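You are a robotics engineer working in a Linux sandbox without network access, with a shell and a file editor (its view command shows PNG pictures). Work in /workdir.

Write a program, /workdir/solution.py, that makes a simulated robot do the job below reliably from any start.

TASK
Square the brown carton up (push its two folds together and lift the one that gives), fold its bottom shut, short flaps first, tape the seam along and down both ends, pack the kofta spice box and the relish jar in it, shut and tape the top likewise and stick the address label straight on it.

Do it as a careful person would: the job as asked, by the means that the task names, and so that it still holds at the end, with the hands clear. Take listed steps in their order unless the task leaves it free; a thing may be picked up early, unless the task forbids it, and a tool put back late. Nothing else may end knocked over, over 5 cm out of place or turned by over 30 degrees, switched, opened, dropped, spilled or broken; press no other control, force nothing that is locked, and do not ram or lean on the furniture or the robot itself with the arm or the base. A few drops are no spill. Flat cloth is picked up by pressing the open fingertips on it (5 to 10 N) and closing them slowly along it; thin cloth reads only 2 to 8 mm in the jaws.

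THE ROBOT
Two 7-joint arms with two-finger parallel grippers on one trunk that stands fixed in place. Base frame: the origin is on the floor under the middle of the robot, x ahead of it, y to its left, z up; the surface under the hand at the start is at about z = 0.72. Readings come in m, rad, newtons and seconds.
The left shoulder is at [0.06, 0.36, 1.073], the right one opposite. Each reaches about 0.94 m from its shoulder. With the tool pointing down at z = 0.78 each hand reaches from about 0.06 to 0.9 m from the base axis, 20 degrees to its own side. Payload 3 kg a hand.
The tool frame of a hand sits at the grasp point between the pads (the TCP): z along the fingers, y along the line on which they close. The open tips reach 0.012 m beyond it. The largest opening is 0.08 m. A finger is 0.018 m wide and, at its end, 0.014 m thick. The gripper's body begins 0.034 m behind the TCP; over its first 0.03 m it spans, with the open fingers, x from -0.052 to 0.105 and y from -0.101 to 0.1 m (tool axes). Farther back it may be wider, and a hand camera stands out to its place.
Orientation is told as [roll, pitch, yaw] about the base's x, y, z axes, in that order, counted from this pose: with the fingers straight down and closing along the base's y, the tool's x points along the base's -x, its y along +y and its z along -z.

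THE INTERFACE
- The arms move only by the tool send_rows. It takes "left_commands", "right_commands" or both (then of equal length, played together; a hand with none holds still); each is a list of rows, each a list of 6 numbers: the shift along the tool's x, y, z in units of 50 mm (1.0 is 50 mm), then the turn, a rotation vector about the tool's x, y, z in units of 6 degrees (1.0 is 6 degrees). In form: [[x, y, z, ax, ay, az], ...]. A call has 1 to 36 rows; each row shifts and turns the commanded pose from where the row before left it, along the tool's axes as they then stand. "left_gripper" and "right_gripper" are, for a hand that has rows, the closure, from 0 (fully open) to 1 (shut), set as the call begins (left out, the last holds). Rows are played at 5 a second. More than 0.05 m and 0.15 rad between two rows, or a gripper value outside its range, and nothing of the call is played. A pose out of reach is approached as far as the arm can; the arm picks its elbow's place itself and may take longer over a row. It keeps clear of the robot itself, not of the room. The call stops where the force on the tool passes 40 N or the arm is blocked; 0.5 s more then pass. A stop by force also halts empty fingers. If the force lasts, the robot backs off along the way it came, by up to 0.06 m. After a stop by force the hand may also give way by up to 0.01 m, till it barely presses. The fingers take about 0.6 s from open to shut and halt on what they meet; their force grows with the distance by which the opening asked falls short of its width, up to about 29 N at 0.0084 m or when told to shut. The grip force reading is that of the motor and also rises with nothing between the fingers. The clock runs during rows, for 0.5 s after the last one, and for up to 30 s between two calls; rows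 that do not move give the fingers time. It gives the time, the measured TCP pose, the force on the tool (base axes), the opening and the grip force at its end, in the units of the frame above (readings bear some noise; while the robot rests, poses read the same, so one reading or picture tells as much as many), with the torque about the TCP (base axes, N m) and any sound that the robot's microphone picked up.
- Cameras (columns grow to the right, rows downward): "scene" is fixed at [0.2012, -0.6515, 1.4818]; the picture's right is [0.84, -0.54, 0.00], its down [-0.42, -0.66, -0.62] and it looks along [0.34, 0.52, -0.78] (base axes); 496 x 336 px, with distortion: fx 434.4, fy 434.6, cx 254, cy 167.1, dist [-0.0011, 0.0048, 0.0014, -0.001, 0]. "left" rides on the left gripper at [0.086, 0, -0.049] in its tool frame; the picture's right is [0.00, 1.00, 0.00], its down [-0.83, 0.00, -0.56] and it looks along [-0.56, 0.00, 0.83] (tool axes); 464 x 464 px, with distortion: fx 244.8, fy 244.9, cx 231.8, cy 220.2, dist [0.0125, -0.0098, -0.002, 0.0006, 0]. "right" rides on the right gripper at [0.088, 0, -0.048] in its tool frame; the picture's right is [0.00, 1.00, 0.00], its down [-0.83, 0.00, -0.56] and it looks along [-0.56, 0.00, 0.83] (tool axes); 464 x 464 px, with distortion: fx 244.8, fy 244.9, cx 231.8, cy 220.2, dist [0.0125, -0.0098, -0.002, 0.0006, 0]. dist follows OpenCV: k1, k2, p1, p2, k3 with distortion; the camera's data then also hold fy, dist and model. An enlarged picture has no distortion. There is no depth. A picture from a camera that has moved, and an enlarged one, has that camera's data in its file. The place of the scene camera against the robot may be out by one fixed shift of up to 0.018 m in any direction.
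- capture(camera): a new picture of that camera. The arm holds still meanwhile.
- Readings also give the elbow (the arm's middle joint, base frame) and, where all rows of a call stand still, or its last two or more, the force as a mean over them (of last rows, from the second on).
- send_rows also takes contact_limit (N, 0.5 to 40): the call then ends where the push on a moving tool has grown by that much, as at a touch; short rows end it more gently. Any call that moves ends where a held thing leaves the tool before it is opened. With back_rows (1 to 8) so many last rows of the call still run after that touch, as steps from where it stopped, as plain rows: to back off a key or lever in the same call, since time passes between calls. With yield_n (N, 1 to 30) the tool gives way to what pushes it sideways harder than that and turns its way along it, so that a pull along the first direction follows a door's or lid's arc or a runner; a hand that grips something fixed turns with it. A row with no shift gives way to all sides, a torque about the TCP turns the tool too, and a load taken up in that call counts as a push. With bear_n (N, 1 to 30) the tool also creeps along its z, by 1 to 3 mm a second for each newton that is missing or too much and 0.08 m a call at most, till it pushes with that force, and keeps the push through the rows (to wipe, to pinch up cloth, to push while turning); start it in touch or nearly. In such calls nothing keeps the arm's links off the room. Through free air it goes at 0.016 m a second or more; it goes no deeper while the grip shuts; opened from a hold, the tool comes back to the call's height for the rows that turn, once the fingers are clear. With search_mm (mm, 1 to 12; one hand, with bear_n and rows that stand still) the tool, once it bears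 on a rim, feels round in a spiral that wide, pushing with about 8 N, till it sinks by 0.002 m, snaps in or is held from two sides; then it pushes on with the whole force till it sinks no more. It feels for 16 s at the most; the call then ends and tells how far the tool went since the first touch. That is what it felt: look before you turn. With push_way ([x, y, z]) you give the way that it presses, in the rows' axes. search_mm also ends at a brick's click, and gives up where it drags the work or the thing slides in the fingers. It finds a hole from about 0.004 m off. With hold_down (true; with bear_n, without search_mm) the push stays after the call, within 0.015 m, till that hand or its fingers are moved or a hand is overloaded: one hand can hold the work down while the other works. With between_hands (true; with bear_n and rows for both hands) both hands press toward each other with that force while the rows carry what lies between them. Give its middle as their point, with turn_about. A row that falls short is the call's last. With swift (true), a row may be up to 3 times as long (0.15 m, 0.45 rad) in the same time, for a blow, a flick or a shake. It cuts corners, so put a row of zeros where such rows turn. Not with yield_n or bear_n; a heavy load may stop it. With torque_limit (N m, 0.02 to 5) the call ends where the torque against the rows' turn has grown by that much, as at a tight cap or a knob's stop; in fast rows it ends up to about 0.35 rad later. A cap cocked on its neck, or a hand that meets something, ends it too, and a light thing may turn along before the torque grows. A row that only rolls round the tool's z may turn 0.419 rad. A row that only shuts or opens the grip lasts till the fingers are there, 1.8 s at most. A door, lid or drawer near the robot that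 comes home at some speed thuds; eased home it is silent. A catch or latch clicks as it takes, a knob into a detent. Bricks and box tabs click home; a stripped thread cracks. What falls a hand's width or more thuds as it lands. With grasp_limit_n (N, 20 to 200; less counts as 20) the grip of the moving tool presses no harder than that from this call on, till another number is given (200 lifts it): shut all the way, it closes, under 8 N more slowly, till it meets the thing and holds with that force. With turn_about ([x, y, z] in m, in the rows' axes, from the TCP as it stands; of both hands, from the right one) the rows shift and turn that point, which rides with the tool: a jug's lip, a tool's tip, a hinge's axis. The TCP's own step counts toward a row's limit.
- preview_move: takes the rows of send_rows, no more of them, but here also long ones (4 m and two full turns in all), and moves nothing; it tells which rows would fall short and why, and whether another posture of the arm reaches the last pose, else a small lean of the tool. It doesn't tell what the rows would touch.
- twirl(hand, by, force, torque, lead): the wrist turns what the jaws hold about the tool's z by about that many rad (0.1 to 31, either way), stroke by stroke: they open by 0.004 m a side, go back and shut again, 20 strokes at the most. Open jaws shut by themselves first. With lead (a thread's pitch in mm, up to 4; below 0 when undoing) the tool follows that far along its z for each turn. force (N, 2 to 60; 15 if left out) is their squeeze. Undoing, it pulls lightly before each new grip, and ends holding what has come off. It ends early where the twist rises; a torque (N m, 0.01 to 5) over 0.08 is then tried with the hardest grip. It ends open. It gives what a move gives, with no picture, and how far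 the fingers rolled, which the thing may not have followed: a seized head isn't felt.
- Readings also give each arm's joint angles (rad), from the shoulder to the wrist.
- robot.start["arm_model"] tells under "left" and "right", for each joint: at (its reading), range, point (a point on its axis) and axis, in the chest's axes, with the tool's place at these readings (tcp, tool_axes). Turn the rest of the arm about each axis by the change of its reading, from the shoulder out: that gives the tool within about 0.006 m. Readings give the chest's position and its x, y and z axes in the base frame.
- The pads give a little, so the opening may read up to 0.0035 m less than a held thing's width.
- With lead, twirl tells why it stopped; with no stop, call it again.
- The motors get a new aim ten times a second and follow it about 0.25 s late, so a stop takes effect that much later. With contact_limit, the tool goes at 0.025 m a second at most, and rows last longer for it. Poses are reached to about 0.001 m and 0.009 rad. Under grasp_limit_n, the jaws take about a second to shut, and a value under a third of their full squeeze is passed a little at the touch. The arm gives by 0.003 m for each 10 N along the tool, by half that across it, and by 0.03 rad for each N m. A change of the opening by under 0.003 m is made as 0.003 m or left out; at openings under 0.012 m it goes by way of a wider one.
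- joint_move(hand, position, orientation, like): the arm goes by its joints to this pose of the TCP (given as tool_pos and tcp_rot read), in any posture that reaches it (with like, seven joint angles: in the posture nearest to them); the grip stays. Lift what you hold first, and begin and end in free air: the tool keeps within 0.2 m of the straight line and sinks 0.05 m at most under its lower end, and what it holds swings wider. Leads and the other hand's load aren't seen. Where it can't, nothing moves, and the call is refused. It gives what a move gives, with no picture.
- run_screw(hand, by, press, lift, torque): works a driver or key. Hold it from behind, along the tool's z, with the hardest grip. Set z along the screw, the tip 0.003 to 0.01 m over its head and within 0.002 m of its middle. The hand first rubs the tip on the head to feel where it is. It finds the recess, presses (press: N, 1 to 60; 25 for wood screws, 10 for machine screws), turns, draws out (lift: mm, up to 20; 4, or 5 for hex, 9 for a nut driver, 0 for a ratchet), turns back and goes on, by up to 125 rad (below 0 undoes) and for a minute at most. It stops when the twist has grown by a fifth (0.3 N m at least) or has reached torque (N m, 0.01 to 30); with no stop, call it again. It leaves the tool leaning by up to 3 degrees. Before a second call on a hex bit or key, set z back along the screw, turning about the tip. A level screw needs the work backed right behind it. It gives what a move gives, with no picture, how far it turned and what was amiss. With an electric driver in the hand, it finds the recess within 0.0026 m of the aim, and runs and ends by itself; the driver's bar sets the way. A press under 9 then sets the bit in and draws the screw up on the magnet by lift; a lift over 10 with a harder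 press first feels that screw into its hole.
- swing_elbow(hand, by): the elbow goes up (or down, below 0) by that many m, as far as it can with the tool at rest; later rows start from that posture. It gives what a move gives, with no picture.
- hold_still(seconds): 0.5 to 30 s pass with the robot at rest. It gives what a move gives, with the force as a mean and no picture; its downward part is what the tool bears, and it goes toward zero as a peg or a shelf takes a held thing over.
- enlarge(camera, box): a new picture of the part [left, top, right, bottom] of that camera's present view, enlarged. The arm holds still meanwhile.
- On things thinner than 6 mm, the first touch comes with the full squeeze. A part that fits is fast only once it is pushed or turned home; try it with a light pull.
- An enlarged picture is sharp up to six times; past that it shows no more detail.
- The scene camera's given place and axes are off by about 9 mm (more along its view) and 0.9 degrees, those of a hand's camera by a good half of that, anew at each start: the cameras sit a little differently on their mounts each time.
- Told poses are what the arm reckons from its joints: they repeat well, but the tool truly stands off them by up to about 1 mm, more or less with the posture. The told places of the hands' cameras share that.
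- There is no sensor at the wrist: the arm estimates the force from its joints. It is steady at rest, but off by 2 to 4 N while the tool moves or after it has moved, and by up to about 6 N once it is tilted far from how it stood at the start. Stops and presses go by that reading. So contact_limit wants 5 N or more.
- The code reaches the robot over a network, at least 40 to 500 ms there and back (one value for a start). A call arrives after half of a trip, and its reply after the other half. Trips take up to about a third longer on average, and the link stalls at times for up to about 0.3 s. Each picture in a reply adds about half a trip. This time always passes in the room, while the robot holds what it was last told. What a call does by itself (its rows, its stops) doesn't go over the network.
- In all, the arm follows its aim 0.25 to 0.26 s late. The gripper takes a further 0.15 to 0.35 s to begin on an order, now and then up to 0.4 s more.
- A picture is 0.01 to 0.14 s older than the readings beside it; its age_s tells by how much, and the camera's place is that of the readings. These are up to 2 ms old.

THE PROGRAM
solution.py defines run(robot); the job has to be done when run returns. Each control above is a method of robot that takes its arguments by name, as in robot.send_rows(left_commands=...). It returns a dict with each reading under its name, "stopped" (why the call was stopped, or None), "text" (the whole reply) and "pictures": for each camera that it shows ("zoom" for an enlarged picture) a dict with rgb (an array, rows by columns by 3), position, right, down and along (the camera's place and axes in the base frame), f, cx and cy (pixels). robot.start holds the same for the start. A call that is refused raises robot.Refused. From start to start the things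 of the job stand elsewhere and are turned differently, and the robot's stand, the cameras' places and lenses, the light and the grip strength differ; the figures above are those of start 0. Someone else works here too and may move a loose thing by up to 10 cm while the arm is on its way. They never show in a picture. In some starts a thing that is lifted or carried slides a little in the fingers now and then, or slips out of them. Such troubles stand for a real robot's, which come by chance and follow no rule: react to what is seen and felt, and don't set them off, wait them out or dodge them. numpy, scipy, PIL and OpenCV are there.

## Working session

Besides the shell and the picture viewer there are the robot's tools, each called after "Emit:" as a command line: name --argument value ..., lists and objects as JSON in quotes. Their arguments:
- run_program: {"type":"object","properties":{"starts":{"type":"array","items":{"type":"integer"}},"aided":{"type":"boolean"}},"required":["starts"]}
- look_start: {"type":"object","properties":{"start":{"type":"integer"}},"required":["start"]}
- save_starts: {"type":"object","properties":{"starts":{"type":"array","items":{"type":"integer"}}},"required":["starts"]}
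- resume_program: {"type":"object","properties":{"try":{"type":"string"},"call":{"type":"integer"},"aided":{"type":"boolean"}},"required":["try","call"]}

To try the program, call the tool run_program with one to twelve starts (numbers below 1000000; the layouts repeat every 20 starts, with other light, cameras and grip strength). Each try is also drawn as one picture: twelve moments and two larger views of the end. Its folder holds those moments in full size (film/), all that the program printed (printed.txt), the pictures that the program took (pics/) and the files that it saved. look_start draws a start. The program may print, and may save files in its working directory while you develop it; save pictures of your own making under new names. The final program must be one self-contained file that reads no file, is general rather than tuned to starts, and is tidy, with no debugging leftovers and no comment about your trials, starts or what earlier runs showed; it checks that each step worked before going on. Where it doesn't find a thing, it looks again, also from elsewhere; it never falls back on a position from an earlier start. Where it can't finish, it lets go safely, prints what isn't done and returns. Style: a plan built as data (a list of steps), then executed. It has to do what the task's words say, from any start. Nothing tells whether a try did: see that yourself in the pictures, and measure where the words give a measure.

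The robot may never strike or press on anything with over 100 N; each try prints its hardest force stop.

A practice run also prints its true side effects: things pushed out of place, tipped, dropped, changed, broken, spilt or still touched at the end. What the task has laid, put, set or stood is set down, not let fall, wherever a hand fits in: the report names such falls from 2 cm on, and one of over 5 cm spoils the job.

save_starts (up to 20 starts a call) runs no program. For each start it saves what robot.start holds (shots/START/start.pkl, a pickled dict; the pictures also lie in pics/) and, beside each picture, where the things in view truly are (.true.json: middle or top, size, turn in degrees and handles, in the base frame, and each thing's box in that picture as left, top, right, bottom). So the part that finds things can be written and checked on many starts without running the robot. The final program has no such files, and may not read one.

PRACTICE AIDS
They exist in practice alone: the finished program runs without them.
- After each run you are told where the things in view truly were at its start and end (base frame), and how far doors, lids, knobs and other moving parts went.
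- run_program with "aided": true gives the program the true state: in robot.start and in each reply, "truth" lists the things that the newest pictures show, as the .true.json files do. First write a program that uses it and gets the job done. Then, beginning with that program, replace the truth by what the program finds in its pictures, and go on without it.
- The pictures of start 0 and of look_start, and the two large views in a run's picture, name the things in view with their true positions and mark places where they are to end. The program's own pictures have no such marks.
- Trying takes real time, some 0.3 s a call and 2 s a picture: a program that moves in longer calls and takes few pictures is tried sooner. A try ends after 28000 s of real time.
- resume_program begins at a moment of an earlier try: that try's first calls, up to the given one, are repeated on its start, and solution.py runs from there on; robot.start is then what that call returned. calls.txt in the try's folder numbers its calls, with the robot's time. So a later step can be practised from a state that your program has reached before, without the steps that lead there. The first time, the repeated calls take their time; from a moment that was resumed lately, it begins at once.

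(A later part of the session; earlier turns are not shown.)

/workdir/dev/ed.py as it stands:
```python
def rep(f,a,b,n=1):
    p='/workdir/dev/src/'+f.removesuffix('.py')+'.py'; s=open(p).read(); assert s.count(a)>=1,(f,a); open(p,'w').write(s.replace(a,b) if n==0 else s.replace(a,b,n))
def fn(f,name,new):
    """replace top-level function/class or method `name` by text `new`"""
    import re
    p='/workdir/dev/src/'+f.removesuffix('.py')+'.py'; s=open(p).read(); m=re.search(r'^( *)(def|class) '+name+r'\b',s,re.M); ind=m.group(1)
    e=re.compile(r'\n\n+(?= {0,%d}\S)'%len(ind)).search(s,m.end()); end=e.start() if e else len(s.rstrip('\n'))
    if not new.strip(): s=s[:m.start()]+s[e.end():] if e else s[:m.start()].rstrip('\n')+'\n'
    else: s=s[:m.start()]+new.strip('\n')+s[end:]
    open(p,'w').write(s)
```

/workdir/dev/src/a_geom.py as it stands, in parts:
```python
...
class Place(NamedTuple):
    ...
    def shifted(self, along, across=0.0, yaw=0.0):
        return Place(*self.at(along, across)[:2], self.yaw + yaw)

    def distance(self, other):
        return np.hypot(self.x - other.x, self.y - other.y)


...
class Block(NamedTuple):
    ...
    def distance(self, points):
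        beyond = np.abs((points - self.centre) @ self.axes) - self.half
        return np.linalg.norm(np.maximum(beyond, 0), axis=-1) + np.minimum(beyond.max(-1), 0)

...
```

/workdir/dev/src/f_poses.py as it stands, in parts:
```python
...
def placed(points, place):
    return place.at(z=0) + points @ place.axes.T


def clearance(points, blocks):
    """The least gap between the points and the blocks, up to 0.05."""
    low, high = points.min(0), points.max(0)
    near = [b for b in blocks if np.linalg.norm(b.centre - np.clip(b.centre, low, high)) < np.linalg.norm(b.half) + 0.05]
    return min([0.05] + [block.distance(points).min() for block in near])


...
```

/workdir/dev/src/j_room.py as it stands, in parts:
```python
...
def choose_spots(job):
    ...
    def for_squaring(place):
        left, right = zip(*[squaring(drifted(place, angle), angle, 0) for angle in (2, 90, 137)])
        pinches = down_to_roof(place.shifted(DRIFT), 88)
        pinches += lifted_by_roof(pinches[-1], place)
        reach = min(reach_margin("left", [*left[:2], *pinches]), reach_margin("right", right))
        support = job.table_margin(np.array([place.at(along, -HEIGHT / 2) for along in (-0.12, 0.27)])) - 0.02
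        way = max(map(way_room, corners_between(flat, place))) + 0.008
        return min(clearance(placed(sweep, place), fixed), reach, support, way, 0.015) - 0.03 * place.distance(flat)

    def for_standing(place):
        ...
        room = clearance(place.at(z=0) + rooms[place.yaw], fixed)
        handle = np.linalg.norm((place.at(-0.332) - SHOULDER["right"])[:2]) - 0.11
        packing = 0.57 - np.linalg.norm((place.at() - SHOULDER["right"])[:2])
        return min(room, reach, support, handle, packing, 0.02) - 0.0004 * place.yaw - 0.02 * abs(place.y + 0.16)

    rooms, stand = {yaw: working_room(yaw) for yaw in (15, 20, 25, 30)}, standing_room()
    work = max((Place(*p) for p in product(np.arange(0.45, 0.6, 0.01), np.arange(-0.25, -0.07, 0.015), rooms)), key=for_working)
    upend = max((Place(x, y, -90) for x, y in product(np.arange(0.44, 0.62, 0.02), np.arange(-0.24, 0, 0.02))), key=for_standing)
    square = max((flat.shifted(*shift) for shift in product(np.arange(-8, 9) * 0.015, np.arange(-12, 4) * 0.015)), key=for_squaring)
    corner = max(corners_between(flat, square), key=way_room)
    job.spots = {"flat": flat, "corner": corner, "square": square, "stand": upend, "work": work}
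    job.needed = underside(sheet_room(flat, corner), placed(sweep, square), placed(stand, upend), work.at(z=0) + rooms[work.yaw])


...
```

```bash
cd /workdir/dev; cat src/f_poses.py src/k_erect.py
```

```text
# ---------------------------------------------------------------- where the hands go

DRIFT = 0.068                                                    # how far the carton slides while it is squared
ASKEW = turn(Y, -14)                                             # keeps the left wrist off the right shoulder as it lifts the carton
GUN_GRIP = Pose(vec(-0.032, -0.0172, -0.003), FINGERS_DOWN)      # the hand, in the gun's axes


def pitched(way, pitch):
    """Tool axes with the fingers pointing that way and down by the pitch, one above the other."""
    return hand_axes(np.cross(Z, way), -way, 90 - pitch)


def squaring(base, angle, push, lift=0.0):
    """The fingertips at the two folds of the carton, which lies on a wall at `base` and is opened by the angle."""
    behind = CARD * sin(angle)
    if angle > 45:                                               # the rising wall must miss the left gripper
        behind = max(behind, 0.038 + CARD * sin(angle) - (0.059 - CARD * cos(angle)) * cos(angle) / sin(angle))
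    low = np.interp(angle, (15, 30, 50), (0.003, 0.0045, 0.006))
    left = base.at(push - LENGTH / 2 - behind, 0, TABLE + low)
    right = base.at(LENGTH / 2 + WIDTH * cos(angle) - push, 0, TABLE + CARD + WIDTH * sin(angle) + lift)
    return [Pose(point - R @ vec(-0.009, 0, TIP), R)
            for point, R in ((left, hand_axes(-base.along, lean=5)), (right, hand_axes(base.along, lean=4)))]


def drifted(flat, angle):
    """The carton is slid to the right as it opens, so that it has room to lean over to the left."""
    return flat.shifted(np.interp(angle, (30, 50, 90), (0, 0.04, 0.085)))


def roof_pinch(lying, shear, pitch):
    """The left hand round the edge of the lying carton's uppermost bottom flap."""
    edge = lying.at(WIDTH * cos(shear), -HEIGHT / 2 - FLAP, TABLE + 1.5 * CARD + WIDTH * sin(shear))
    R = pitched(lying.across, pitch)
    return Pose(edge + R @ vec(0, 0.011, 0.011), R @ ASKEW)


def down_to_roof(lying, shear):
    """The way there, steep at first."""
    return [roof_pinch(lying, shear, pitch).moved(Z * up - lying.across * back)
            for pitch, up, back in ((72, 0.13, 0.02), (64, 0.03, 0.016), (54, 0.006, 0.012), (48, 0, 0))]


def lifted_by_roof(pinch, lying):
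    """The way up from there, on which the carton swings round to hang."""
    return [Pose(pinch.p + (Z + lying.across * 0.6) * rise, pitched(lying.across, pitch) @ ASKEW)
            for rise, pitch in ((0.08, 48), (0.12, 55), (0.15, 75), (0.15, 90))]


def stood_down(place):
    """The left hand when the carton that hangs from it stands at the place."""
    pinch = Flap.of(place, RIM_INVERTED, LEFT_SIDE).pinch(-1)
    return Pose(pinch.p, pinch.R @ ASKEW)


def astride_corners(carton, shear, gap=0.0):
    """Both hands, a little open, each with its fingertips round a sharp corner of the inverted carton."""
    poses = []
    for side in (-1, 1):
        out, lean_way = heading(carton.yaw + 38) * side, heading(carton.yaw + 12) * side
        corner = carton.at(side * (END + SIDE * cos(shear)), side * SIDE * sin(shear), RIM_INVERTED - 0.03)
        poses.append(tip_at(corner + out * (gap - 0.005), hand_axes(out, lean_way, 47)))
    return poses


class Flap(NamedTuple):
    """An upper flap: the middle of its hinge, the way out of the carton and how far it is folded in."""
    hinge: np.ndarray
    out: np.ndarray
    angle: float

    @classmethod
    def of(cls, carton, rim, which, angle=0.0):
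        out, short = heading(carton.yaw + 90 * (which - 1)), which in (FAR_END, NEAR_END)
        return cls(carton.at(z=rim - SHORT_DROP * short) + out * (END_HINGE if short else SIDE_HINGE), out, angle)

    def pinch(self, camera_side):
        """The fingers round the middle of the flap's edge."""
        way, _ = flap_ways(self.out, self.angle)
        return Pose(self.hinge + way * (FLAP - 0.011), hand_axes(np.cross(self.out, Z) * camera_side, -self.out, self.angle))

    def on_edge(self, angle, R, push=0.0015):
        """The fingertips' end face on the flap's edge."""
        way, _ = flap_ways(self.out, angle)
        return tip_at(self.hinge + way * FLAP + self.out * CARD / 2 + R[:, 2] * push, R)

    def on_face(self, angle, radius, R, face=1, gap=0.0):
        """A fingertip on the flap's outer (1) or inner (-1) face."""
        way, normal = flap_ways(self.out, angle)
        return touching(self.hinge + way * radius + face * normal * (CARD / 2 + gap), face * normal, R)

    def beside_edge(self, angle, gap=0.0):
        """The side of the nearly upright fingers against the flap's edge."""
        way, _ = flap_ways(self.out, angle)
        return Pose(self.hinge + way * FLAP + self.out * (0.011 + gap), hand_axes(self.out, lean=8))


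def gun_on(carton, rim, along, up, pitch):
    """The right hand when the gun's roller is at that place over the seam, its handle raised by the pitch."""
    nose = carton.along * cos(pitch) - Z * sin(pitch)
    axes = np.column_stack([nose, np.cross(-carton.across, nose), -carton.across])
    return Pose(carton.at(along, 0, rim + up) + axes @ (GUN_GRIP.p - GUN_ROLLER), axes @ GUN_GRIP.R)


def astride_seam(carton, rim, along):
    """The left hand with one open finger on each long flap."""
    return Pose(carton.at(along, 0, rim + 0.006), hand_axes(carton.along * np.sign(along)))


def label_pinch(label, back=0.0):
    """The left hand round the label's overhanging end, or that far short of it."""
    return tip_at(label.at(0.017 - LABEL_LENGTH / 2 - back, 0, LABEL_Z), pitched(label.along, 40))


def label_held(carton, along, up, pitch):
    """The left hand with the label's near end at that place over the lid."""
    return tip_at(carton.at(along, LABEL_ACROSS, LID + up), pitched(carton.along, pitch))


def gun_blocks(hand):
    """The gun in the hand, as boxes."""
    axes = hand.R @ GUN_GRIP.R.T
    origin = hand.p - axes @ GUN_GRIP.p - axes @ (Z * GUN_Z)
    return [Block(origin + axes @ b.centre, axes @ b.axes, b.half) for b in blocks_of("gun", Place(0, 0))]


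def skimming(start, end):
    """The way from one pose of the hand to another on which the gun stays low; until it hangs, too low for its nose to droop."""
    poses = glide("right", start, end, 12)
    gaps = [np.interp(-pose.R[2, 2], (cos(70), cos(40)), (0.04, 0.003)) for pose in poses]
    return [pose.raised(TABLE + gap - min(block.points(1)[:, 2].min() for block in gun_blocks(pose))) for pose, gap in zip(poses, gaps)]


def squeezing(pivot, roll, push):
    """Both hands, nearly level, pressing on the long walls at the pivot (a place and its height)."""
    place, z = pivot
    up = turn(place.across, roll) @ Z
    poses = []
    for out, slant in ((place.across, 8 + roll / 6), (-place.across, 8)):
        fingers = -out * cos(slant) - up * sin(slant)
        camera = up * cos(slant) - out * sin(slant)
        R = np.column_stack([camera, np.cross(fingers, camera), fingers])
        poses.append(tip_at(place.at(z=z) + out * (SIDE - push + 0.009 * abs(sin(slant))), R))
    return poses


def quarter_turn(start, end, corner, push=0.006):
    """The squeezed carton turned by 90 degrees, its lowest edge (along, below the pivot) just over the table."""
    pairs = [squeezing(start, -90, push)]
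    for angle in np.linspace(0, 90, 16):
        place = Place(*(vec(*start[0]) + (vec(*end[0]) - start[0]) * angle / 90))
        pairs.append(squeezing((place, TABLE + 0.013 + corner[0] * sin(angle) + corner[1] * cos(angle)), angle - 90, push))
    return pairs + [squeezing(end, 0, push)]


def flip_turns(carton, goal):
    """Start, end and lowest edge of the two quarter turns that bring the inverted carton upright at the goal."""
    midway = goal._replace(yaw=min(goal.yaw, 12))
    return [((carton.shifted(-0.035), TABLE + 0.13), (midway.shifted(0.04), TABLE + END + 0.035), (END + 0.035, 0.13)),
            ((midway.shifted(0.002), TABLE + END + 0.02), (goal.shifted(0.02), TABLE + 0.087), (0.087, END + 0.02))]


def moving_grasps(name, place):
    """Ways to take a thing off the table, the plainest first."""
    if name == "gun":
        return [Pose(place.at(z=GUN_Z) + place.axes @ GUN_GRIP.p, place.axes @ GUN_GRIP.R)]
    if name == "jar":
        return [Pose(place.at(z=TABLE + 0.055), hand_axes(heading(yaw))) for yaw in range(0, 360, 20)]
    return [Pose(place.at(along * end, 0, TABLE + 0.037), hand_axes(place.along * end, lean=lean))
            for along, lean in ((0, 0), (-0.015, 0), (0.015, 0), (-0.02, -25), (0.02, 15)) for end in (1, -1)]


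def packing_grasp(name, place, camera_way, floor=0.0):
    """The hand on the jar or the box, leaning so that it can reach the carton's floor."""
    ahead, z, lean = (0.0, 0.052, 34) if name == "jar" else (0.005, 0.033, 34)
    return Pose(place.at(z=TABLE + floor + z) + camera_way * ahead, hand_axes(camera_way, lean=-lean))


def packing_grasps(name, place):
    ways = [heading(yaw) for yaw in range(0, 360, 20)] if name == "jar" else [place.along, -place.along]
    return [packing_grasp(name, place, way) for way in ways]


# ---------------------------------------------------------------- room to work in

@lru_cache
def hand_shape(opening):
    return np.concatenate([block.points() for block in hand_blocks(Pose(np.zeros(3), np.eye(3)), opening)])


def hand_points(poses, opening=0.0):
    return np.concatenate([pose.p + hand_shape(opening) @ pose.R.T for pose in poses])


def face_points(faces):
    u, v = np.reshape(np.meshgrid(*[np.linspace(0, 1, 14)] * 2), (2, -1, 1))
    return np.concatenate([face[0] + u * (face[1] - face[0]) + v * (face[3] - face[0]) for face in faces])


def underside(*clouds):
    """The lowest of the points over each bit of the table."""
    points = np.concatenate(clouds)
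    points = points[np.argsort(points[:, 2])]
    _, first = np.unique(np.floor(points[:, :2] / 0.012) @ (1, 1000), return_index=True)
    return points[first]


def placed(points, place):
    return place.at(z=0) + points @ place.axes.T


def clearance(points, blocks):
    """The least gap between the points and the blocks, up to 0.05."""
    low, high = points.min(0), points.max(0)
    near = [b for b in blocks if np.linalg.norm(b.centre - np.clip(b.centre, low, high)) < np.linalg.norm(b.half) + 0.05]
    return min([0.05] + [block.distance(points).min() for block in near])


def reach_margin(hand, poses):
    """How far the poses stay within the arm's reach, the wrist's turn and clear of the other arm's shoulder."""
    margins = []
    for pose in poses:
        stretch = np.linalg.norm(pose.wrist - SHOULDER[hand])
        twist = twist_and_lean(hand, pose)[0] - yaw_of(pose.p - SHOULDER[hand]) - (45 if hand == "right" else -45)
        margins += [stretch - 0.3, 0.775 - stretch, (155 - abs(twist)) / 1000,
                    np.linalg.norm(pose.wrist - SHOULDER[hand] * (1, -1, 1)) - 0.2]
    return min(margins)


def within_reach(hand, pose):
    arm = pose.wrist - SHOULDER[hand]
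    return pose.moved(-unit(arm) * max(0, np.linalg.norm(arm) - 0.775))


def sheet_room(*places):
    """The flat carton at those places, counted as thick so that an overlap with anything shows in full."""
    points = underside(*[face_points(lying_faces(place)) for place in places])
    return np.concatenate([points, points + Z * 0.022])


def corners_between(start, goal):
    """Where the flat carton turns the corner if it is slid first lengthwise, or first crosswise."""
    along, across, _ = (goal.at() - start.at()) @ start.axes
    return start.shifted(along), start.shifted(0, across)


def squaring_room():
    """What the hands and the carton sweep through while it is squared and stood up, in the flat carton's axes."""
    flat = Place(0, 0)
    lying = flat.shifted(DRIFT)
    hands = [pose for angle in (2, 15, 30, 50, 90) for pose in squaring(drifted(flat, angle), angle, -0.01)]
    return np.concatenate([sheet_room(flat), underside(hand_points(hands + down_to_roof(lying, 88), 0.056),
                                                       face_points(lying_faces((*lying, 110)) + lying_faces((*lying, 137))))])


def standing_room():
    """The same while it is stood down, hanging askew, and turned."""
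    return underside(*[face_points(standing_faces((*place, *OPEN), RIM_INVERTED))
                       for place in ((0, 0, 0, 75), (0, 0.04, 0, 75), (0, 0, -35, 90))])


def taping_extremes(carton, rim):
    return [gun_on(carton, rim, *way) for way in ((0.14, -0.06, 84), (-0.133, 0, 40), (-0.133, -0.06, 58))]


def working_room(yaw):
    """The same for all that is done to the carton at its working place, which has that yaw."""
    carton = Place(0, 0, yaw)
    hands = [pose for turning in flip_turns(carton, carton) for pair in quarter_turn(*turning, -0.015)[1::4] for pose in pair]
    guns = taping_extremes(carton, RIM_UPRIGHT)
    return underside(hand_points(hands, 0.048), hand_points(guns, 0.022),
                     face_points(standing_faces((*carton, 90, *OPEN), RIM_INVERTED)),
                     *[block.points() for pose in guns for block in gun_blocks(pose)])

# ---------------------------------------------------------------- steps: erecting the carton

def slide_flat(job):
    """Drags the flat carton, under the right fingertips, to where there is room to square it."""
    arms, flat, goal = job.arms, job.carton, job.spots["square"]
    way = [job.spots["corner"], goal] if flat.distance(goal) > 0.03 else [goal]

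    def on_top(place, up=-0.005):
        return tip_at(place.at(0.075, 0, TABLE + 0.013 + up), hand_axes(-place.across))

    arms.rise()
    arms.fly("right", on_top(flat, 0.2), grip=0, rest=1)
    job.confirm("carton", "right")
    arms.go("right", on_top(flat, 0.012))
    arms.go("right", on_top(flat), step=0.004, rest=1)
    arms.go("right", *map(on_top, way), step=0.01, spin=2, rest=1)
    job.note("carton", goal)
    job.find_carton()


def square_up(job):
    """Pushes the two folds together, lifts the one that gives and bends it past square, so that it stays."""
    arms, flat, start = job.arms, job.carton, job.shear
    lying = flat.shifted(DRIFT)

    def opening(angle):
        push = np.interp(angle, (4, 12, 20, 30, 45), (0.013, 0.009, 0.006, 0.004, 0.003))
        return squaring(drifted(flat, angle), angle, push, np.interp(angle, (20, 60, 85), (0, -0.001, -0.003)))

    def bearing_down(angle):
        return squaring(lying, angle, 0.003, np.interp(angle, (95, 120, 137), (-0.006, -0.003, -0.001)))[1]

    beside = squaring(flat, start, -0.008)
    arms.rise()
    arms.fly_both([pose.at_height(0.98) for pose in beside], [pose.raised(0.04) for pose in beside], grips=(0.3, 0.3), rest=1)
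    values, found = fit_outline([job.look(hand) for hand in HANDS], LYING, (*flat, start), (0.01, 0.01, 5, 1), (20, 12, 7, 4))
    require(found > 0.25 and flat.distance(Place(*values[:3])) < 0.01, "the carton is not where it was")
    require(not arms.go_both(beside, contact_limit=10), "a finger came down on the flat carton")
    job.shear = 20
    arms.go_both(opening(start), step=0.003, rest=2)
    arms.go_both(*[opening(angle) for angle in (*np.arange(3, 20, 1.5), *np.arange(21, 91, 3)) if angle > start], step=0.01)
    arms.go("right", bearing_down(84), step=0.002, rest=1)
    left = arms.aim["left"].moved(-flat.along * 0.025)
    arms.go("left", left, step=0.005)
    arms.go("left", left.moved(Z * 0.3 - flat.along * 0.05))
    arms.go("right", *map(bearing_down, np.linspace(87, 136, 17)), step=0.01, rest=2)
    arms.go("right", *[squaring(lying, angle, 0.002, 0.001)[1] for angle in np.linspace(133, 88, 12)], step=0.012)
    arms.go("right", arms.aim["right"].moved(flat.along * 0.02 + Z * 0.08))
    job.measure_lying(lying, 88)


def stand_up(job):
    """Lifts the lying carton by a flap, so that it swings bottom up, and stands it on its top flaps."""
    arms, lying = job.arms, job.carton
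    above, *approach, pinch = down_to_roof(lying, job.shear)
    idle = ASIDE if yaw_of(pinch.wrist - SHOULDER["right"]) > 40 else PARK       # turns the shoulder's flat side to the left wrist
    arms.fly_both([above, idle["right"]], grips=(0.5, 0))
    arms.go("left", *approach, pinch, step=0.02, spin=4, rest=1)
    arms.go("left", pinch.raised(0.015), grip=1, step=0.003, rest=1)
    require(arms.width("left") > 0.0012, "the fingers missed the flap")
    rest = stood_down(job.spots["stand"])
    job.held = ("carton", "left", rest)
    arms.go("left", *lifted_by_roof(pinch, lying), step=0.015, spin=5)
    arms.fly("left", rest.raised(0.04), step=0.02, spin=6)
    set_down(job, rest)
    job.rim, job.shear = RIM_INVERTED, 77
    job.measure_standing(guess=job.spots["stand"])


def true_up(job):
    """Both hands squeeze the standing carton, which has sagged askew, square again by its sharp corners."""
    arms, corners = job.arms, partial(astride_corners, job.carton)
    ready = corners(job.shear, 0.025)
    arms.fly_both([pose.raised(0.14) for pose in ready], ready, grips=(0.68, 0.68))
    arms.go_both(*map(corners, np.linspace(job.shear, 94, 10)), step=0.005, rest=2)
    arms.go_both(corners(85), corners(85, 0.025), step=0.008)
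    job.shear = 84
    job.measure_standing()


def fold_short_flaps_together(job):
    """Both hands fold the bottom's short flaps in at once, so that their pushes cancel."""
    arms = job.arms
    flaps = job.flap(NEAR_END), job.flap(FAR_END)

    def pushing(angle, gap=0.0):
        radius = np.interp(angle, (20, 45, 90, 120), (0.06, 0.04, 0.029, 0.031))
        return [flap.on_face(angle, radius, hand_axes(flap.out, lean=55), gap=gap) for flap in flaps]

    ready = pushing(0, 0.03)
    arms.fly_both([Pose(pose.p + Z * 0.1 + flap.out * 0.03, hand_axes(flap.out, lean=30)) for pose, flap in zip(ready, flaps)],
                  ready, grips=(1, 1))
    arms.go_both(*map(pushing, np.arange(0, 121, 5)), step=0.01, rest=3)
    arms.go_both(*map(pushing, (95, 70, 40)), step=0.015)
    arms.go_both([arms.aim[hand].moved(Z * 0.05 + flap.out * 0.05) for hand, flap in zip(HANDS, flaps)])
    job.shear = 88
    job.measure_standing((0, 60, 0, 60))


def turn_to_work(job):
    """Lifts the carton by a long flap and sets it down where the tape gun can run along it."""
    arms, goal = job.arms, job.spots["work"]
    flap = max(job.flap(RIGHT_SIDE), job.flap(LEFT_SIDE), key=lambda flap: flap.out @ (Y - X))
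    pinch, rest = flap.pinch(1), Flap.of(goal, RIM_INVERTED, LEFT_SIDE, flap.angle).pinch(1)
    arms.fly_both([pinch.raised(0.07), PARK["right"]], grips=(0.6, 0))
    arms.go("left", pinch, step=0.02)
    arms.go("left", grip=1, rest=4)
    require(arms.width("left") > 0.0012, "the fingers missed the flap")
    job.held = ("carton", "left", rest)
    arms.go("left", pinch.raised(0.03), step=0.012)
    arms.fly("left", rest.raised(0.03), step=0.015, spin=5)
    set_down(job, rest)
    job.measure_standing(guess=goal)


def turn_over(job):
    """Both hands squeeze the carton and turn it upright, in two quarter turns."""
    arms, goal = job.arms, job.spots["work"]
    turns = flip_turns(job.carton, goal)
    ready = squeezing(turns[0][0], -90, -0.015)
    arms.fly_both([pose.raised(0.2) for pose in ready], ready, grips=(0.4, 0.4))
    for start, end, corner in turns:
        first, *turning, last = quarter_turn(start, end, corner)
        arms.go_both(squeezing(start, -90, -0.015))
        arms.go_both(first, step=0.006, rest=1)
        arms.go_both(*turning, step=0.018, spin=7)
        arms.go_both([pose.raised(-0.005) for pose in last], step=0.002, contact_limit=7)
        arms.go_both(squeezing(end, 0, -0.015), step=0.01)
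    job.rim = RIM_UPRIGHT
    arms.go_both(*[squeezing((goal, TABLE + up), roll, -0.025) for up, roll in ((0.09, 0), (0.12, -30), (0.15, -60), (0.18, -90), (0.32, -90))])
    job.measure_standing(OPEN, goal)
```

```bash
cd /workdir/dev; cat src/h_scene.py; cat t_sq.py; cat tail.py
```

```text
# ---------------------------------------------------------------- what is where

KEEPER = {"carton": "right", "gun": "right", "leaflet": "right", "label": "left", "jar": "left", "box": "left"}
PARK = {"left": Pose(vec(0.40, 0.25, 1.08), hand_axes(heading(135))),
        "right": Pose(vec(0.45, -0.52, 1.08), hand_axes(heading(-135)))}
PARK_JOINTS = {"left": [0.31, -0.61, 0.0, 2.63, 0.0, 1.12, -0.47], "right": [-0.39, -0.39, 0.0, 2.45, 0.0, 1.08, -1.18]}
ASIDE = {"left": Pose(vec(0.3, 0.68, 1.1), hand_axes(-X)),                   # while the other hand works on its side
         "right": Pose(vec(0.16, -0.76, 1.08), hand_axes(heading(-170)))}


class Job:
    """The arms, and what their cameras have shown so far."""

    def __init__(self, robot):
        self.arms = Arms(robot)
        self.mounts = {hand: np.zeros(6) for hand in HANDS}
        self.greys = dict.fromkeys(HANDS)
        self.table = None
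        self.places, self.shapes = {}, {}          # of the things on the table
        self.spots = {}                            # where the carton is to be squared, stood up and worked on
        self.needed = None                         # points of the room that this takes
        self.rim = None                            # height of the carton's upper hinges, once it stands
        self.shear, self.flaps = 2.0, OPEN         # the angle between its walls, and those of its upper flaps
        self.inside = None                         # how it looked inside when the last thing had been packed
        self.seen_done = set()                     # the things found, the seams taped, the things packed, the label stuck
        self.gun_home = None                       # where the gun belongs, until it has been laid back there
        self.barred = []                           # grasps on the way to which the hand has met something
        self.label_in_hand = False
        self.held = None                           # what is held, by which hand, and a pose to set it down in

    @property
    def carton(self):
        return self.places["carton"]

    def flap(self, which):
        return Flap.of(self.carton, self.rim, which, self.flaps[which])

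    def note(self, name, place, shape=None):
        self.places[name], self.shapes[name] = place, shape or blocks_of(name, place)

    def blocks_besides(self, *names):
        return [block for name, shape in self.shapes.items() if name not in names for block in shape]

    def table_margin(self, points):
        """How far the points lie inside the table's front and left edges."""
        return (((points - self.table.at()) @ self.table.axes)[..., :2] * (1, -1)).min()

    def park(self):
        """Takes the hands out of the way, true to their aim and with the elbows on top, where they keep clear of each other."""
        with suppress(Trouble):
            self.arms.rise()
            self.arms.fly_both([PARK[hand] for hand in HANDS])
        for hand in HANDS:
            with suppress(Trouble):
                self.untwist(hand)

    def untwist(self, hand):
        try:
            self.arms.take_posture(hand, PARK[hand], PARK_JOINTS[hand])
        except Trouble:                            # it is easier from where the upper arm stands upright
            upright = SHOULDER[hand] + heading(yaw_of(PARK[hand].p - SHOULDER[hand])) * 0.47
            self.arms.fly(hand, Pose(upright, PARK[hand].R))
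            self.arms.lift_elbow(hand, 0.2)
            self.arms.take_posture(hand, PARK[hand], PARK_JOINTS[hand])

    def look(self, hand):
        view = View(self.arms.picture(hand), self.mounts[hand], self.greys[hand])
        self.greys[hand] = view.grey
        self.arms.settle(hand)
        for each in HANDS:
            view.hide(hand_blocks(self.arms.pose(each), self.arms.width(each), whole=each != hand))
        return view

    def look_from(self, hand, pose):
        self.arms.fly(hand, pose, rest=1)
        return self.look(hand)

    def seek(self, name, views=(), near=None, roughly=False):
        """Finds a thing in the views; failing that, from one lookout after another."""
        hand = KEEPER[name]
        side = 1 if hand == "left" else -1
        lookouts = [viewpoint(vec(x, y * side - 0.1, 1.17), vec(x + 0.12, y * side - 0.1, TABLE), 0)
                    for x, y in ((0.36, 0.2), (0.58, 0.2), (0.55, 0.42), (0.36, 0.42))]
        others = [face for block in self.blocks_besides(name) for face in block.faces()]
        place = find(name, views, near, others, roughly) if views else None
        for lookout in lookouts:
            if place is None:
                self.arms.rise()
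                self.arms.fly_both([lookout if each == hand else PARK[each] for each in HANDS], rest=1)
                place = find(name, [self.look(hand)], None, others, roughly)
        require(place, f"the {name} is nowhere to be seen")
        self.note(name, place)
        return place

    def confirm(self, name, hand):
        """Places the thing more exactly from close by. If it has been moved, looks for it and gives up the move."""
        before = self.places[name]
        values, found = fit_outline([self.look(hand)], LOOKS[name].outline, before, (0.01, 0.01, 5), (20, 12, 7, 4, 2.5))
        if found < 0.25 or before.distance(Place(*values)) > 0.012:
            self.arms.rise(hand, rest=1)
            self.seek(name, [self.look(hand)], near=before)
            raise Trouble(f"the {name} is not where it was")
        self.note(name, Place(*values))

    def watch(self, target, yaws=(135, -105)):
        """A view of the target from either side."""
        self.arms.rise(height=target[2] + 0.12)
        poses = [Pose(target + heading(yaw) * 0.17 + Z * 0.23, hand_axes(heading(yaw))) for yaw in yaws]
        self.arms.fly_both(list(map(within_reach, HANDS, poses)), grips=(int(self.label_in_hand), 0), rest=1)
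        return [self.look(hand) for hand in HANDS]

    def measure_lying(self, guess, shear):
        """Places the carton that lies on its side, and finds how far it is opened."""
        views = self.watch(guess.at(z=TABLE + 0.17))
        values, found = max((fit_outline(views, LYING, (*guess, start), (0.03, 0.03, 10, 15), (20, 12, 7, 4, 2.5))
                             for start in (shear, 55, 20)), key=lambda fit: fit[1])
        require(found > 0.3, "the carton doesn't lie as expected")
        place, self.shear = Place(*values[:3]), values[3]
        self.note("carton", place, [Block.standing(place, (-0.115, 0.15), (-0.127, 0.127), (0, 0.16))])

    def measure_standing(self, flaps=None, guess=None, views=None):
        """Places the standing carton, and finds the angles of its walls and upper flaps. Returns the views."""
        guess, flaps = guess or self.carton, self.flaps if flaps is None else flaps
        views = views or self.watch(guess.at(z=self.rim))
        values, found = fit_standing(views, self.rim, guess, self.shear, flaps)
        if found < 0.5:
            chart = Chart(guess.x + vec(-0.3, 0.3), guess.y + vec(-0.3, 0.3), 0.005)
            rough, _ = chart.best_place(chart.mean(views, lambda v: v.card, self.rim - 0.02) ** 2,
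                                        lambda p: [quad(p.at(-END, -SIDE), p.along * 2 * END, p.across * 2 * SIDE)],
                                        guess.yaw + np.arange(-40, 41, 8))
            values, found = max((values, found), fit_standing(views, self.rim, rough, self.shear, flaps), key=lambda fit: fit[1])
        require(found > 0.3, "the carton doesn't stand as expected")
        place, self.shear, self.flaps = Place(*values[:3]), values[3], values[4:]
        self.note("carton", place, [standing_block(place, self.rim, -min(self.flaps))])
        return views

    def find_carton(self):
        if self.rim:
            self.measure_standing(SHUT if self.rim in self.seen_done else None)
        elif self.shear > 6:
            self.measure_lying(self.carton, self.shear)
        else:
            middle = self.carton.at(0.075)
            middle[0] = min(middle[0], 0.68)
            self.arms.rise()
            self.seek("carton", [self.look_from("right", viewpoint(middle + vec(-0.11, 0, 0.36), middle, 0))], near=self.carton)


def survey(job):
    """Finds all things, and from several views of two of them, how the cameras sit on their mounts."""
    arms = job.arms
    job.shapes.clear()
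    arms.fly_both([viewpoint(vec(0.42, y, 1.2), vec(0.56, y, TABLE), 0) for y in (0.12, -0.4)], grips=(0, 0), rest=1)
    views = {hand: [job.look(hand)] for hand in HANDS}
    carton = job.seek("carton", views["left"] + views["right"], roughly=True)
    label = job.seek("label", views["left"], roughly=True)
    for hand, side, target in (("right", 1, carton.at(0.075)), ("left", -1, (carton.at(-0.1) + label.at()) / 2)):
        target[0] = min(target[0], 0.66)
        for yaw, offset in ((0, vec(-0.12, 0.02, 0.33)), (90, vec(-0.03, -0.11, 0.36)), (160, vec(0.06, -0.05, 0.36))):
            views[hand].append(job.look_from(hand, viewpoint(target + offset * (1, side, 1), target, yaw * side)))
        arms.fly(hand, PARK[hand])
        job.mounts[hand] = fit_mount(views[hand], [(LYING, carton), (LABEL, label)])
    job.table = find_table(views["left"] + views["right"])
    for name in ("carton", "label", "gun", "leaflet", "jar", "box"):
        job.seek(name, views["left"] + views["right"] if name == "leaflet" else views[KEEPER[name]])
    job.seen_done.add("survey")
from lays import *
L=layouts(); ims=[]
sweep, sheet = squaring_room(), sheet_room(Place(0, 0))
for k in map(int,sys.argv[1:]):
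    job=Job.__new__(Job); job.places={}; job.shapes={}; P=dict(L[k]); job.table=P.pop('table')
    for n,p in P.items(): job.note(n,p)
    fixed = job.blocks_besides("carton", "jar", "box"); flat=job.carton
    def parts(place):
        left, right = zip(*[squaring(drifted(place, angle), angle, 0) for angle in (2, 90, 137)])
        pinches = down_to_roof(place.shifted(DRIFT), 88); pinches += lifted_by_roof(pinches[-1], place)
        support = job.table_margin(np.array([place.at(along, -HEIGHT / 2) for along in (-0.12, 0.27)])) - 0.02
        way = max(clearance(placed(sheet, p), fixed) for p in corners_between(flat, place)) + 0.008
        return [clearance(placed(sweep, place), job.shapes[n]) for n in ('label','gun','leaflet')]+[reach_margin("left", [*left[:2], *pinches]), reach_margin("right", right), support, way]
    for yaw in (-12,0,12):
        best=max((flat.shifted(*s,yaw) for s in product(np.arange(-8, 9) * 0.015, np.arange(-12, 4) * 0.015)),key=lambda p:min(*parts(p),.015)-.03*p.distance(flat))
        print(k,yaw,np.round(best,3),np.round(np.array(parts(best))*1000),flush=True)
        if yaw==0: ims.append(paint(L[k],[(lying_faces(best),(0,120,0))]))
save(ims,3)

# ======== development tail
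import os, sys, pickle, time, base64, traceback
np.set_printoptions(precision=4, suppress=True, linewidth=200)
TRUTH={}; _log=open('log.txt','w'); _st=dict(calls=CALL0,pic=0,job=None,step=0)
def log(*a): print(*a,file=_log,flush=True)
def _r(v,k=1,f='.0f'): return ' '.join('?' if x is None else format(x*k,f) for x in v)
def tcarton(full=False):
    T=TRUTH; c=T.get('brown carton')
    if not c: return ''
    f=lambda n: T.get('brown carton '+n,{}).get('now'); S=('left','right','front','back')
    w=f('left wall') or f('right wall')
    r=f"c {_r(c['centre'],1000)} y{c['yaw']:.0f} t{c['tilt']} w{_r([w])} b {_r([f(s+' bottom flap') for s in S])} t {_r([f(s+' top flap') for s in S])}".replace(' -0 ',' 0 ').replace(' -0 ',' 0 ').replace('b 90 90 90 90 ','')
    if r==_st.get('tc') and not full: return '='
    _st['tc']=r; return r
def _where():
    out=[]; f=sys._getframe(2)
    while f and f.f_code.co_name not in ('perform','_perform'):
        if f.f_code.co_name not in ('order','follow','go','go_both','fly','fly_both','picture','look','_look','look_from','<listcomp>','<dictcomp>') : out.append(f'{f.f_code.co_name}:{f.f_lineno}')
        f=f.f_back
    return '<'.join(out[:2])
def swivel(h,o):
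    R_=Rotation.from_euler('xyz',o[h+'_tcp_rot']).as_matrix()@FINGERS_DOWN; a=unit(vec(*o[h+'_tool_pos'])-R_[:,2]*.21-SHOULDER[h]); side=unit(np.cross(Z,a)); up=np.cross(a,side); e=vec(*o[h+'_elbow'])-SHOULDER[h]
    return np.degrees(np.arctan2(e@side*(1 if h=='left' else -1),e@up))
class Proxy:
    def __init__(s,robot): s._r=robot; s.start=robot.start; s.Refused=robot.Refused; s._note(robot.start)
    def _note(s,o):
        t=o.get('truth') or []
        for x in (t.get('things',[]) if isinstance(t,dict) else t): TRUTH[x['name']]=x
    def __getattr__(s,n):
        def call(**kw):
            o=getattr(s._r,n)(**kw); _st['calls']+=1; s._note(o); _st['last']=o
            if n not in ('capture','enlarge','preview_move'):
                m=f"{_st['calls']} {o['time']:.0f}s {_where()}"
                for h in HANDS:
                    if h+'_commands' in kw or kw.get('hand')==h:
                        q=vec(*o[h+'_joint angles']); lo,hi=JR[h]; g=np.minimum(q-lo,hi-q)
                        m+=f" |{h[0].upper()} {_r(o[h+'_tool_pos'],1000)} F {_r(o[h+'_wrist_force'])} w{o[h+'_width']*1000:.1f} e{swivel(h,o):.0f}"+(f" j{g.argmin()+1}:{g.min():.2f}" if g.min()<0.3 else '')+(f' tw{q[2]:.1f}' if abs(q[2])>.7 else '')
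                m+=' | '+tcarton()+' '+' '.join(l for l in o['text'].split('\n') if l.startswith('heard') or 'out of reach' in l and n!='swing_elbow')+(' STOP '+o['stopped'][:90] if o['stopped'] else '')
                J=_st['job']; H=J and J.held
                if H and H[0]!='carton':
                    g=TRUTH.get({'jar':'relish jar','box':'kofta spice box','gun':'red tape gun'}[H[0]]); h=H[1]
                    if g and g is not _st.get('lastg'):
                        _st['lastg']=g; R_=Rotation.from_euler('xyz',o[h+'_tcp_rot']).as_matrix()@FINGERS_DOWN; d=R_.T@(vec(*g['centre'])-o[h+'_tool_pos'])
                        if np.abs(d-_st.get('inhand',9)).max()>0.0025: m+=f" inhand {_r(d,1000)} t{g.get('tilt')}"; _st['inhand']=d
                for n_ in ('kofta spice box','relish jar','red tape gun','address label','label feeder','leaflet'):
                    g=TRUTH.get(n_)
                    if g:
                        k_=n_.split()[-1]; now=vec(*g['centre']); old=_st.get(k_)
                        if old is not None and np.linalg.norm(now-old)>0.004 and not (H and H[0]==k_): m+=f" *{k_} {_r(now,1000)} y{g['yaw']:.0f} t{g.get('tilt')}"
                        _st[k_]=now
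                log(m)
            return o
        return call
_lo=vec(-2.86,-1.73,-2.86,0.105,-2.86,-0.576,-3.648); JR=JOINT_RANGES
_look0=Job.look; VIEWS=[]
def _look(job,hand):
    d_=job.arms.pose(hand).p-job.arms.aim[hand].p; a_=np.degrees(Rotation.from_matrix(job.arms.pose(hand).R.T@job.arms.aim[hand].R).magnitude())
    if np.linalg.norm(d_)>.0018 or a_>.7: log(f'   drift {hand} {_r(d_,1000,".1f")} {a_:.2f}')
    v=_look0(job,hand); _st['pic']+=1; name=f"v{_st['calls']:03d}{hand[0]}"
    if SAVE_VIEWS:
        p=dict(_st['last']['pictures'][hand]); p['rgb']=cv2.imencode('.png',p['rgb'])[1]
        pickle.dump(dict(p=p,T=dict(TRUTH),mount=job.mounts[hand],grey=v.grey,free=np.packbits(v.free),pose={h:tuple(job.arms.pose(h)) for h in HANDS},where=_where()),open(name+'.pkl','wb'))
    log('   look',name,_where()); return v
Job.look=_look
_fit0=fit_outline
def fit_outline(*a,**k):
    v,f=_fit0(*a,**k); w=_where()
    if not w.startswith(('find','refined','<genexpr>')): log('   fit',w,np.round(v,4),f'{f:.2f}')
    return v,f
def _plain(x):
    if isinstance(x,Place): return ('Place',tuple(x))
    if isinstance(x,Pose): return ('Pose',tuple(x))
    if isinstance(x,Block): return ('Block',tuple(x))
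    if isinstance(x,list): return [_plain(v) for v in x]
    if isinstance(x,tuple): return ('tuple',[_plain(v) for v in x])
    if isinstance(x,dict): return {k:_plain(v) for k,v in x.items()}
    return x
def _rich(x):
    if isinstance(x,tuple) and len(x)==2 and isinstance(x[0],str): return tuple(_rich(x[1])) if x[0]=='tuple' else {'Place':Place,'Pose':Pose,'Block':Block}[x[0]](*x[1])
    if isinstance(x,list): return [_rich(v) for v in x]
    if isinstance(x,dict): return {k:_rich(v) for k,v in x.items()}
    return x
def true_place(name):
    n,d={'carton':('brown carton',0),'label':('address label',90),'jar':('relish jar',0),'box':('kofta spice box',0),'gun':('red tape gun',0),'leaflet':('leaflet',90)}.get(name,('',0))
    if n not in TRUTH: return None
    g=TRUTH[n]; p=Place(*g['centre'][:2],g['yaw']+d)
    if name=='carton' and g['centre'][2]>0.76:
        w=TRUTH.get(n+' left wall',TRUTH.get(n+' right wall',{})).get('now',90); s=1 if g['centre'][2]>0.81 else -1
        return p.shifted(0.075*cos(w),s*(0.0018+0.075*sin(w)))
    return p.shifted(-0.0965) if name=='leaflet' else p
def errs(job):
    s=''
    for name,p in job.places.items():
        t=true_place(name)
        if t is None: s+=f' {name}=({p.x:.3f},{p.y:.3f},{p.yaw:.0f})'; continue
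        d=p.axes.T@(p.at()-t.at())*1000; s+=f' {name}=({p.x:.3f},{p.y:.3f},{p.yaw:.0f})[{d[0]:.0f},{d[1]:.0f}'+('' if name=='jar' else f',{wrap(p.yaw-t.yaw,180):.0f}')+']'
    return s
_perform0=perform
def _perform(job,step):
    k=FULL.index(step)
    _st['job']=job; t0=time.process_time(); log(f"== {k} {step.name} (call {_st['calls']})")
    pickle.dump((_st['calls'],_plain(dict({a:b for a,b in job.__dict__.items() if a!='arms'},aim=job.arms.aim))),open(f'state{k}.pkl' if not os.path.exists(f'state{k}.pkl') else f'state{k}_{_st["calls"]}.pkl','wb'))
    if k>=UPTO: raise Trouble('end of the practice')
    def action(job):
        try: return step.action(job)
        except Exception as e:
            log('!! TROUBLE',repr(e)[:200],traceback.extract_tb(e.__traceback__)[-1].lineno)
            if not isinstance(e,Trouble): log(traceback.format_exc())
            raise
    try: _perform0(job,step._replace(action=action))
    finally:
        if AIDED_LOOK and TRUTH: job.arms.robot.capture(camera='scene')
        log(f'   cpu {time.process_time()-t0:.0f}s',errs(job),f'sh {job.shear:.0f} fl',_r(job.flaps),'|',tcarton(True)); pickle.dump(TRUTH,open(f'truth{k}.pkl','wb'))
perform=_perform; FULL=list(PLAN)
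if STATE:
    _init0=Job.__init__
    def _init(job,robot):
        _init0(job,robot); st=_rich(pickle.loads(base64.b64decode(STATE))); job.arms.aim=st.pop('aim'); job.__dict__.update(st)
    Job.__init__=_init
    PLAN=[s_._replace(done=lambda job,d=s_.done: _st['job'] is None or d(job)) if k_<FIRST else s_ for k_,s_ in enumerate(PLAN)]; FULL=PLAN
_run0=run; _print=print
def run(robot):
    globals()['print']=lambda *a,**k: _print(*a,**k) if k else _print(' '.join(map(str,a))[:110])
    try: _run0(Proxy(robot))
    except Exception as e: _print('CRASH',repr(e)[:150]); log(traceback.format_exc())
_grip0=handle_in
def handle_in(view):
    job=_st['job']
    if TRUTH: job.arms.robot.capture(camera='scene')
    g=TRUTH.get('red tape gun'); P=job.arms.pose('right'); r=_grip0(view)
    log('   handle',_r(r),'grip',job.arms.reply['right_finger_force'],*(('gun in hand',_r(P.R.T@(vec(*g['centre'])-P.p),1000,'.1f'),'tilt',g.get('tilt')) if g else ()))
    return r
_share0=View.share
def _share(*a):
    r=_share0(*a); log(f'   share {r:.2f}'); return r
View.share=_share
_tape0=tape_shows
def tape_shows(*a):
    r=_tape0(*a); log('   tape_shows',r); return r
_area0=changed_area
def changed_area(*a):
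    r=_area0(*a); log(f'   changed area {r*1e4:.1f} cm2'); return r
```

```bash
cd /workdir/dev; cat > /tmp/e.py <<'EOF'
from ed import *
rep('j_room',"""        return min(clearance(placed(sweep, place), fixed), reach, support, way, 0.015) - 0.03 * place.distance(flat)
""","""        effort = 0.03 * place.distance(flat) + 0.0003 * abs(place.yaw - flat.yaw)
        return min(clearance(placed(sweep, place), fixed), reach, support, way, 0.015) - effort
""")
rep('j_room',"""    square = max((flat.shifted(*shift) for shift in product(np.arange(-8, 9) * 0.015, np.arange(-12, 4) * 0.015)), key=for_squaring)
""","""    shifts = product(np.arange(-8, 9) * 0.015, np.arange(-12, 4) * 0.015, (0, np.clip(-90 - flat.yaw, -12, 12)))
    square = max((flat.shifted(*shift) for shift in shifts), key=for_squaring)
""")
EOF
PYTHONPATH=. python /tmp/e.py; cat lays.py | head -40; cat t_spots2.py | head -30; cat dry.py | head -60
```

```text
from lib import *
import json,os
EDGE={0:(.354,.398),1:(.354,.394),2:(.302,.398),3:(.306,.446),4:(.302,.346),5:(.354,.498),6:(.402,.446),7:(.302,.346),8:(.302,.446),9:(.406,.394),18:(.402,.394)}
def layouts():
    L={}
    for k in range(20):
        T={}
        for f in glob.glob(f'/workdir/shots/{k}/pics/*.true.json'):
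            for x in json.load(open(f))['things']: T[x['name']]=x
        if k<10: T.update(pickle.load(open(f'/workdir/runs/052_start{k}/L3.pkl','rb'))[1])
        P={n:true_place(T,n) for n in ('carton','label','gun','leaflet','jar','box')}
        if k in EDGE: P['table']=Place(*EDGE[k])
        for f in sorted([f for f in glob.glob('/workdir/runs/*_start*/state1.pkl') if f[14:17]>='075']):
            if int(f.split('_start')[1].split('/')[0])%20==k:
                for n,v in pickle.load(open(f,'rb'))[1]['places'].items():
                    if P.get(n) is None or n=='leaflet': P[n]=Place(*v[1])
                P['table']=Place(*pickle.load(open(f,'rb'))[1]['table'][1])
        if k==11 and not P['gun']: P['gun']=Place(.452,-.475,31)
        if k==6 and not P['leaflet']: P['leaflet']=Place(.83,-.25,0)
        P.setdefault('table',None)
        if P['table'] is None: P['table']=Place(round((P['carton'].x-.2)/.05)*.05+(.05 if k==11 else 0),.4)
        if P['gun'] is None: P['gun']=Place(P['carton'].x,-.62,15)
        if P['leaflet'] is None: P['leaflet']=Place(P['carton'].x+.22,-.25,0)
        L[k]=P
    return L
S=290
def px(p): return np.rint(np.stack([(0.55-p[...,1])*S,(1.05-p[...,0])*S],-1)*16).astype(np.int32)
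def paint(P,extra=()):
    im=np.full((int(.85*S),int(1.35*S),3),235,np.uint8); t=P['table']
    cv2.fillConvexPoly(im,px(quad(t.at(),t.along*.9,-t.across*1.4)),(190,190,190),shift=4)
    for f in lying_faces(P['carton']): cv2.fillConvexPoly(im,px(f),(190,150,100),shift=4)
    for n,c in (('leaflet',(255,255,255)),('label',(60,60,70)),('gun',(200,40,40)),('jar',(250,220,0)),('box',(230,140,0))):
        for f in block_faces(n,P[n]): cv2.fillConvexPoly(im,px(f),c,shift=4)
    for faces,c in extra:
        for f in faces: cv2.polylines(im,[px(f)],True,c,1,cv2.LINE_AA,4)
    for x,y in ((.5,0),(.5,-.2),(.5,-.4)): cv2.circle(im,tuple(int(v) for v in px(vec(x,y,0))//16),1,(0,0,255))
    im[0]=0; im[:,0]=0
    return im
if __name__=='__main__':
    ims=[]
from t_spots import *
import lays
lays.S=700
job=load('085_start15',1); j2=load('085_start15',2); print(job.table)
P=dict(job.places,table=job.table)
im=paint(P,[(block_faces(n,j2.places[n]),(0,0,255)) for n in ('jar','box')]+[(standing_faces((*j2.spots['work'],90,*OPEN),RIM_INVERTED),(0,0,0))])
for p in j2.needed:
    if p[2]<TABLE+.085: cv2.circle(im,tuple(int(v) for v in px(p)//16),2,(255,0,255) if p[2]<TABLE+.06 else (0,200,200),-1)
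save([im],1)
"""dry run on known layouts: no physics, no pictures; reports joint limits and clearances. dry.py layouts..."""
from lays import *
import kin, traceback
ARM={h:kin.Arm(h) for h in HANDS}
class Mock:
    class Refused(Exception): pass
    def __init__(s,k):
        s.start=pickle.load(open(f'/workdir/shots/{k}/start.pkl','rb')); s.o=dict(s.start); s.q={h:vec(*s.start[h+'_joint angles']) for h in HANDS}
        s.P={h:Pose(vec(*s.start[h+'_tool_pos']),Rotation.from_euler('xyz',s.start[h+'_tcp_rot']).as_matrix()@FINGERS_DOWN) for h in HANDS}; s.t=0; s.bad={}; s.n=0
    def flag(s,kind,val):
        f=sys._getframe(2)
        while f.f_code.co_name in ('order','follow','go','go_both','fly','fly_both','rise','look_from','roll'): f=f.f_back
        key=(s.step,f'{f.f_code.co_name}:{f.f_lineno}',kind); s.bad[key]=min(s.bad.get(key,9),val)
    def swing_elbow(s,**kw): return dict(s.o,stopped=None,text='')
    def send_rows(s,**kw):
        hs=[h for h in HANDS if h+'_commands' in kw]; s.n+=1; s.t+=.8
        for h in hs:
            g=kw.get(h+'_gripper')
            if g is not None:
                w=0.08*(1-g); J=s.job
                if g==1 and J.held and J.held[1]==h: w=THICKNESS.get(J.held[0],.003)
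                elif g==1: w=.003
                s.o[h+'_width']=w
        rows=list(zip(*[kw[h+'_commands'] for h in hs]))
        for i,rr in enumerate(rows):
            s.t+=.2
            for h,r in zip(hs,rr):
                r=vec(*r); assert np.linalg.norm(r[:3])<=1 and np.linalg.norm(r[3:])*6<8.59
                p,R=s.P[h]; s.P[h]=Pose(p+R@r[:3]*.05,R@Rotation.from_rotvec(r[3:]*6,degrees=True).as_matrix())
            if not KIN: continue
            for h in hs:
                p,R=s.P[h]; last=s.__dict__.setdefault('last',{}).get(h)
                if last is not None and i<len(rows)-1 and np.linalg.norm(last.p-p)<.025 and np.abs(last.R-R).max()<.1: continue
                s.last[h]=s.P[h]; a=ARM[h]; q,e1,e2=a.ik(s.q[h],p,R,8); 
                if e1>.002: q,e1,e2=a.ik(q,p,R,20)
                if e1>.002:
                    for q1 in (s.q[h],a.q0):
                        q2=a.ik(q1,p,R,60)
                        if q2[1]<e1-.001: q,e1,e2=q2
                        if e1<.002: break
                if e1<.002 and q[3]>.35: s.q[h]=q
                m=np.minimum(q-a.lo,a.hi-q)
                if e1+e2*.002>.003: s.flag(h[0]+'REACH'+f'j{m.argmin()+1}',-e1-e2*.002)
                elif m.min()<.08: s.flag(h[0]+f'j{m.argmin()+1}',m.min())
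                pts=hand_points([s.P[h]],round(s.o[h+'_width'],2))
                if h=='right' and s.job.held and s.job.held[0]=='gun':
                    gp=np.concatenate([b.points() for b in gun_blocks(s.P[h])]); pts=np.concatenate([pts,gp])
                    if sys._getframe(3).f_back.f_code.co_name!='roll' and clearance(pts,[Block.standing(s.job.carton,(-END,END),(-SIDE,SIDE),(0,s.job.rim-TABLE+.005))])<.008: s.flag('gun-carton',clearance(pts,s.job.shapes['carton']))
                o=[x for x in HANDS if x!=h][0]
                for name,sh in s.job.shapes.items():
                    if name!='carton' and name not in s.free and not (name in('jar','box','gun') and np.linalg.norm(p[:2]-s.job.places[name][:2])<.06):
                        c=clearance(pts,sh)
                        if c<.005: s.flag(h[0]+'-'+name,c)
                c=clearance(pts,hand_blocks(s.P[o],s.o[o+'_width']))
                if c<.015: s.flag('hands',c)
                A,B=a.fk(q)[2],ARM[o].fk(s.q[o])[2]
                d=min(np.linalg.norm(u-v) for u in (A[3],A[4],(A[3]+A[4])/2) for v in (B[3],B[4],(B[3]+B[4])/2))
                if d<.215: s.flag('arms',d)
        for h in HANDS: s.o[h+'_tool_pos']=s.P[h].p; s.o[h+'_tcp_rot']=Rotation.from_matrix(s.P[h].R@FINGERS_DOWN).as_euler('xyz')
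        return dict(s.o,stopped=None,text='heard: rip, snap')
```

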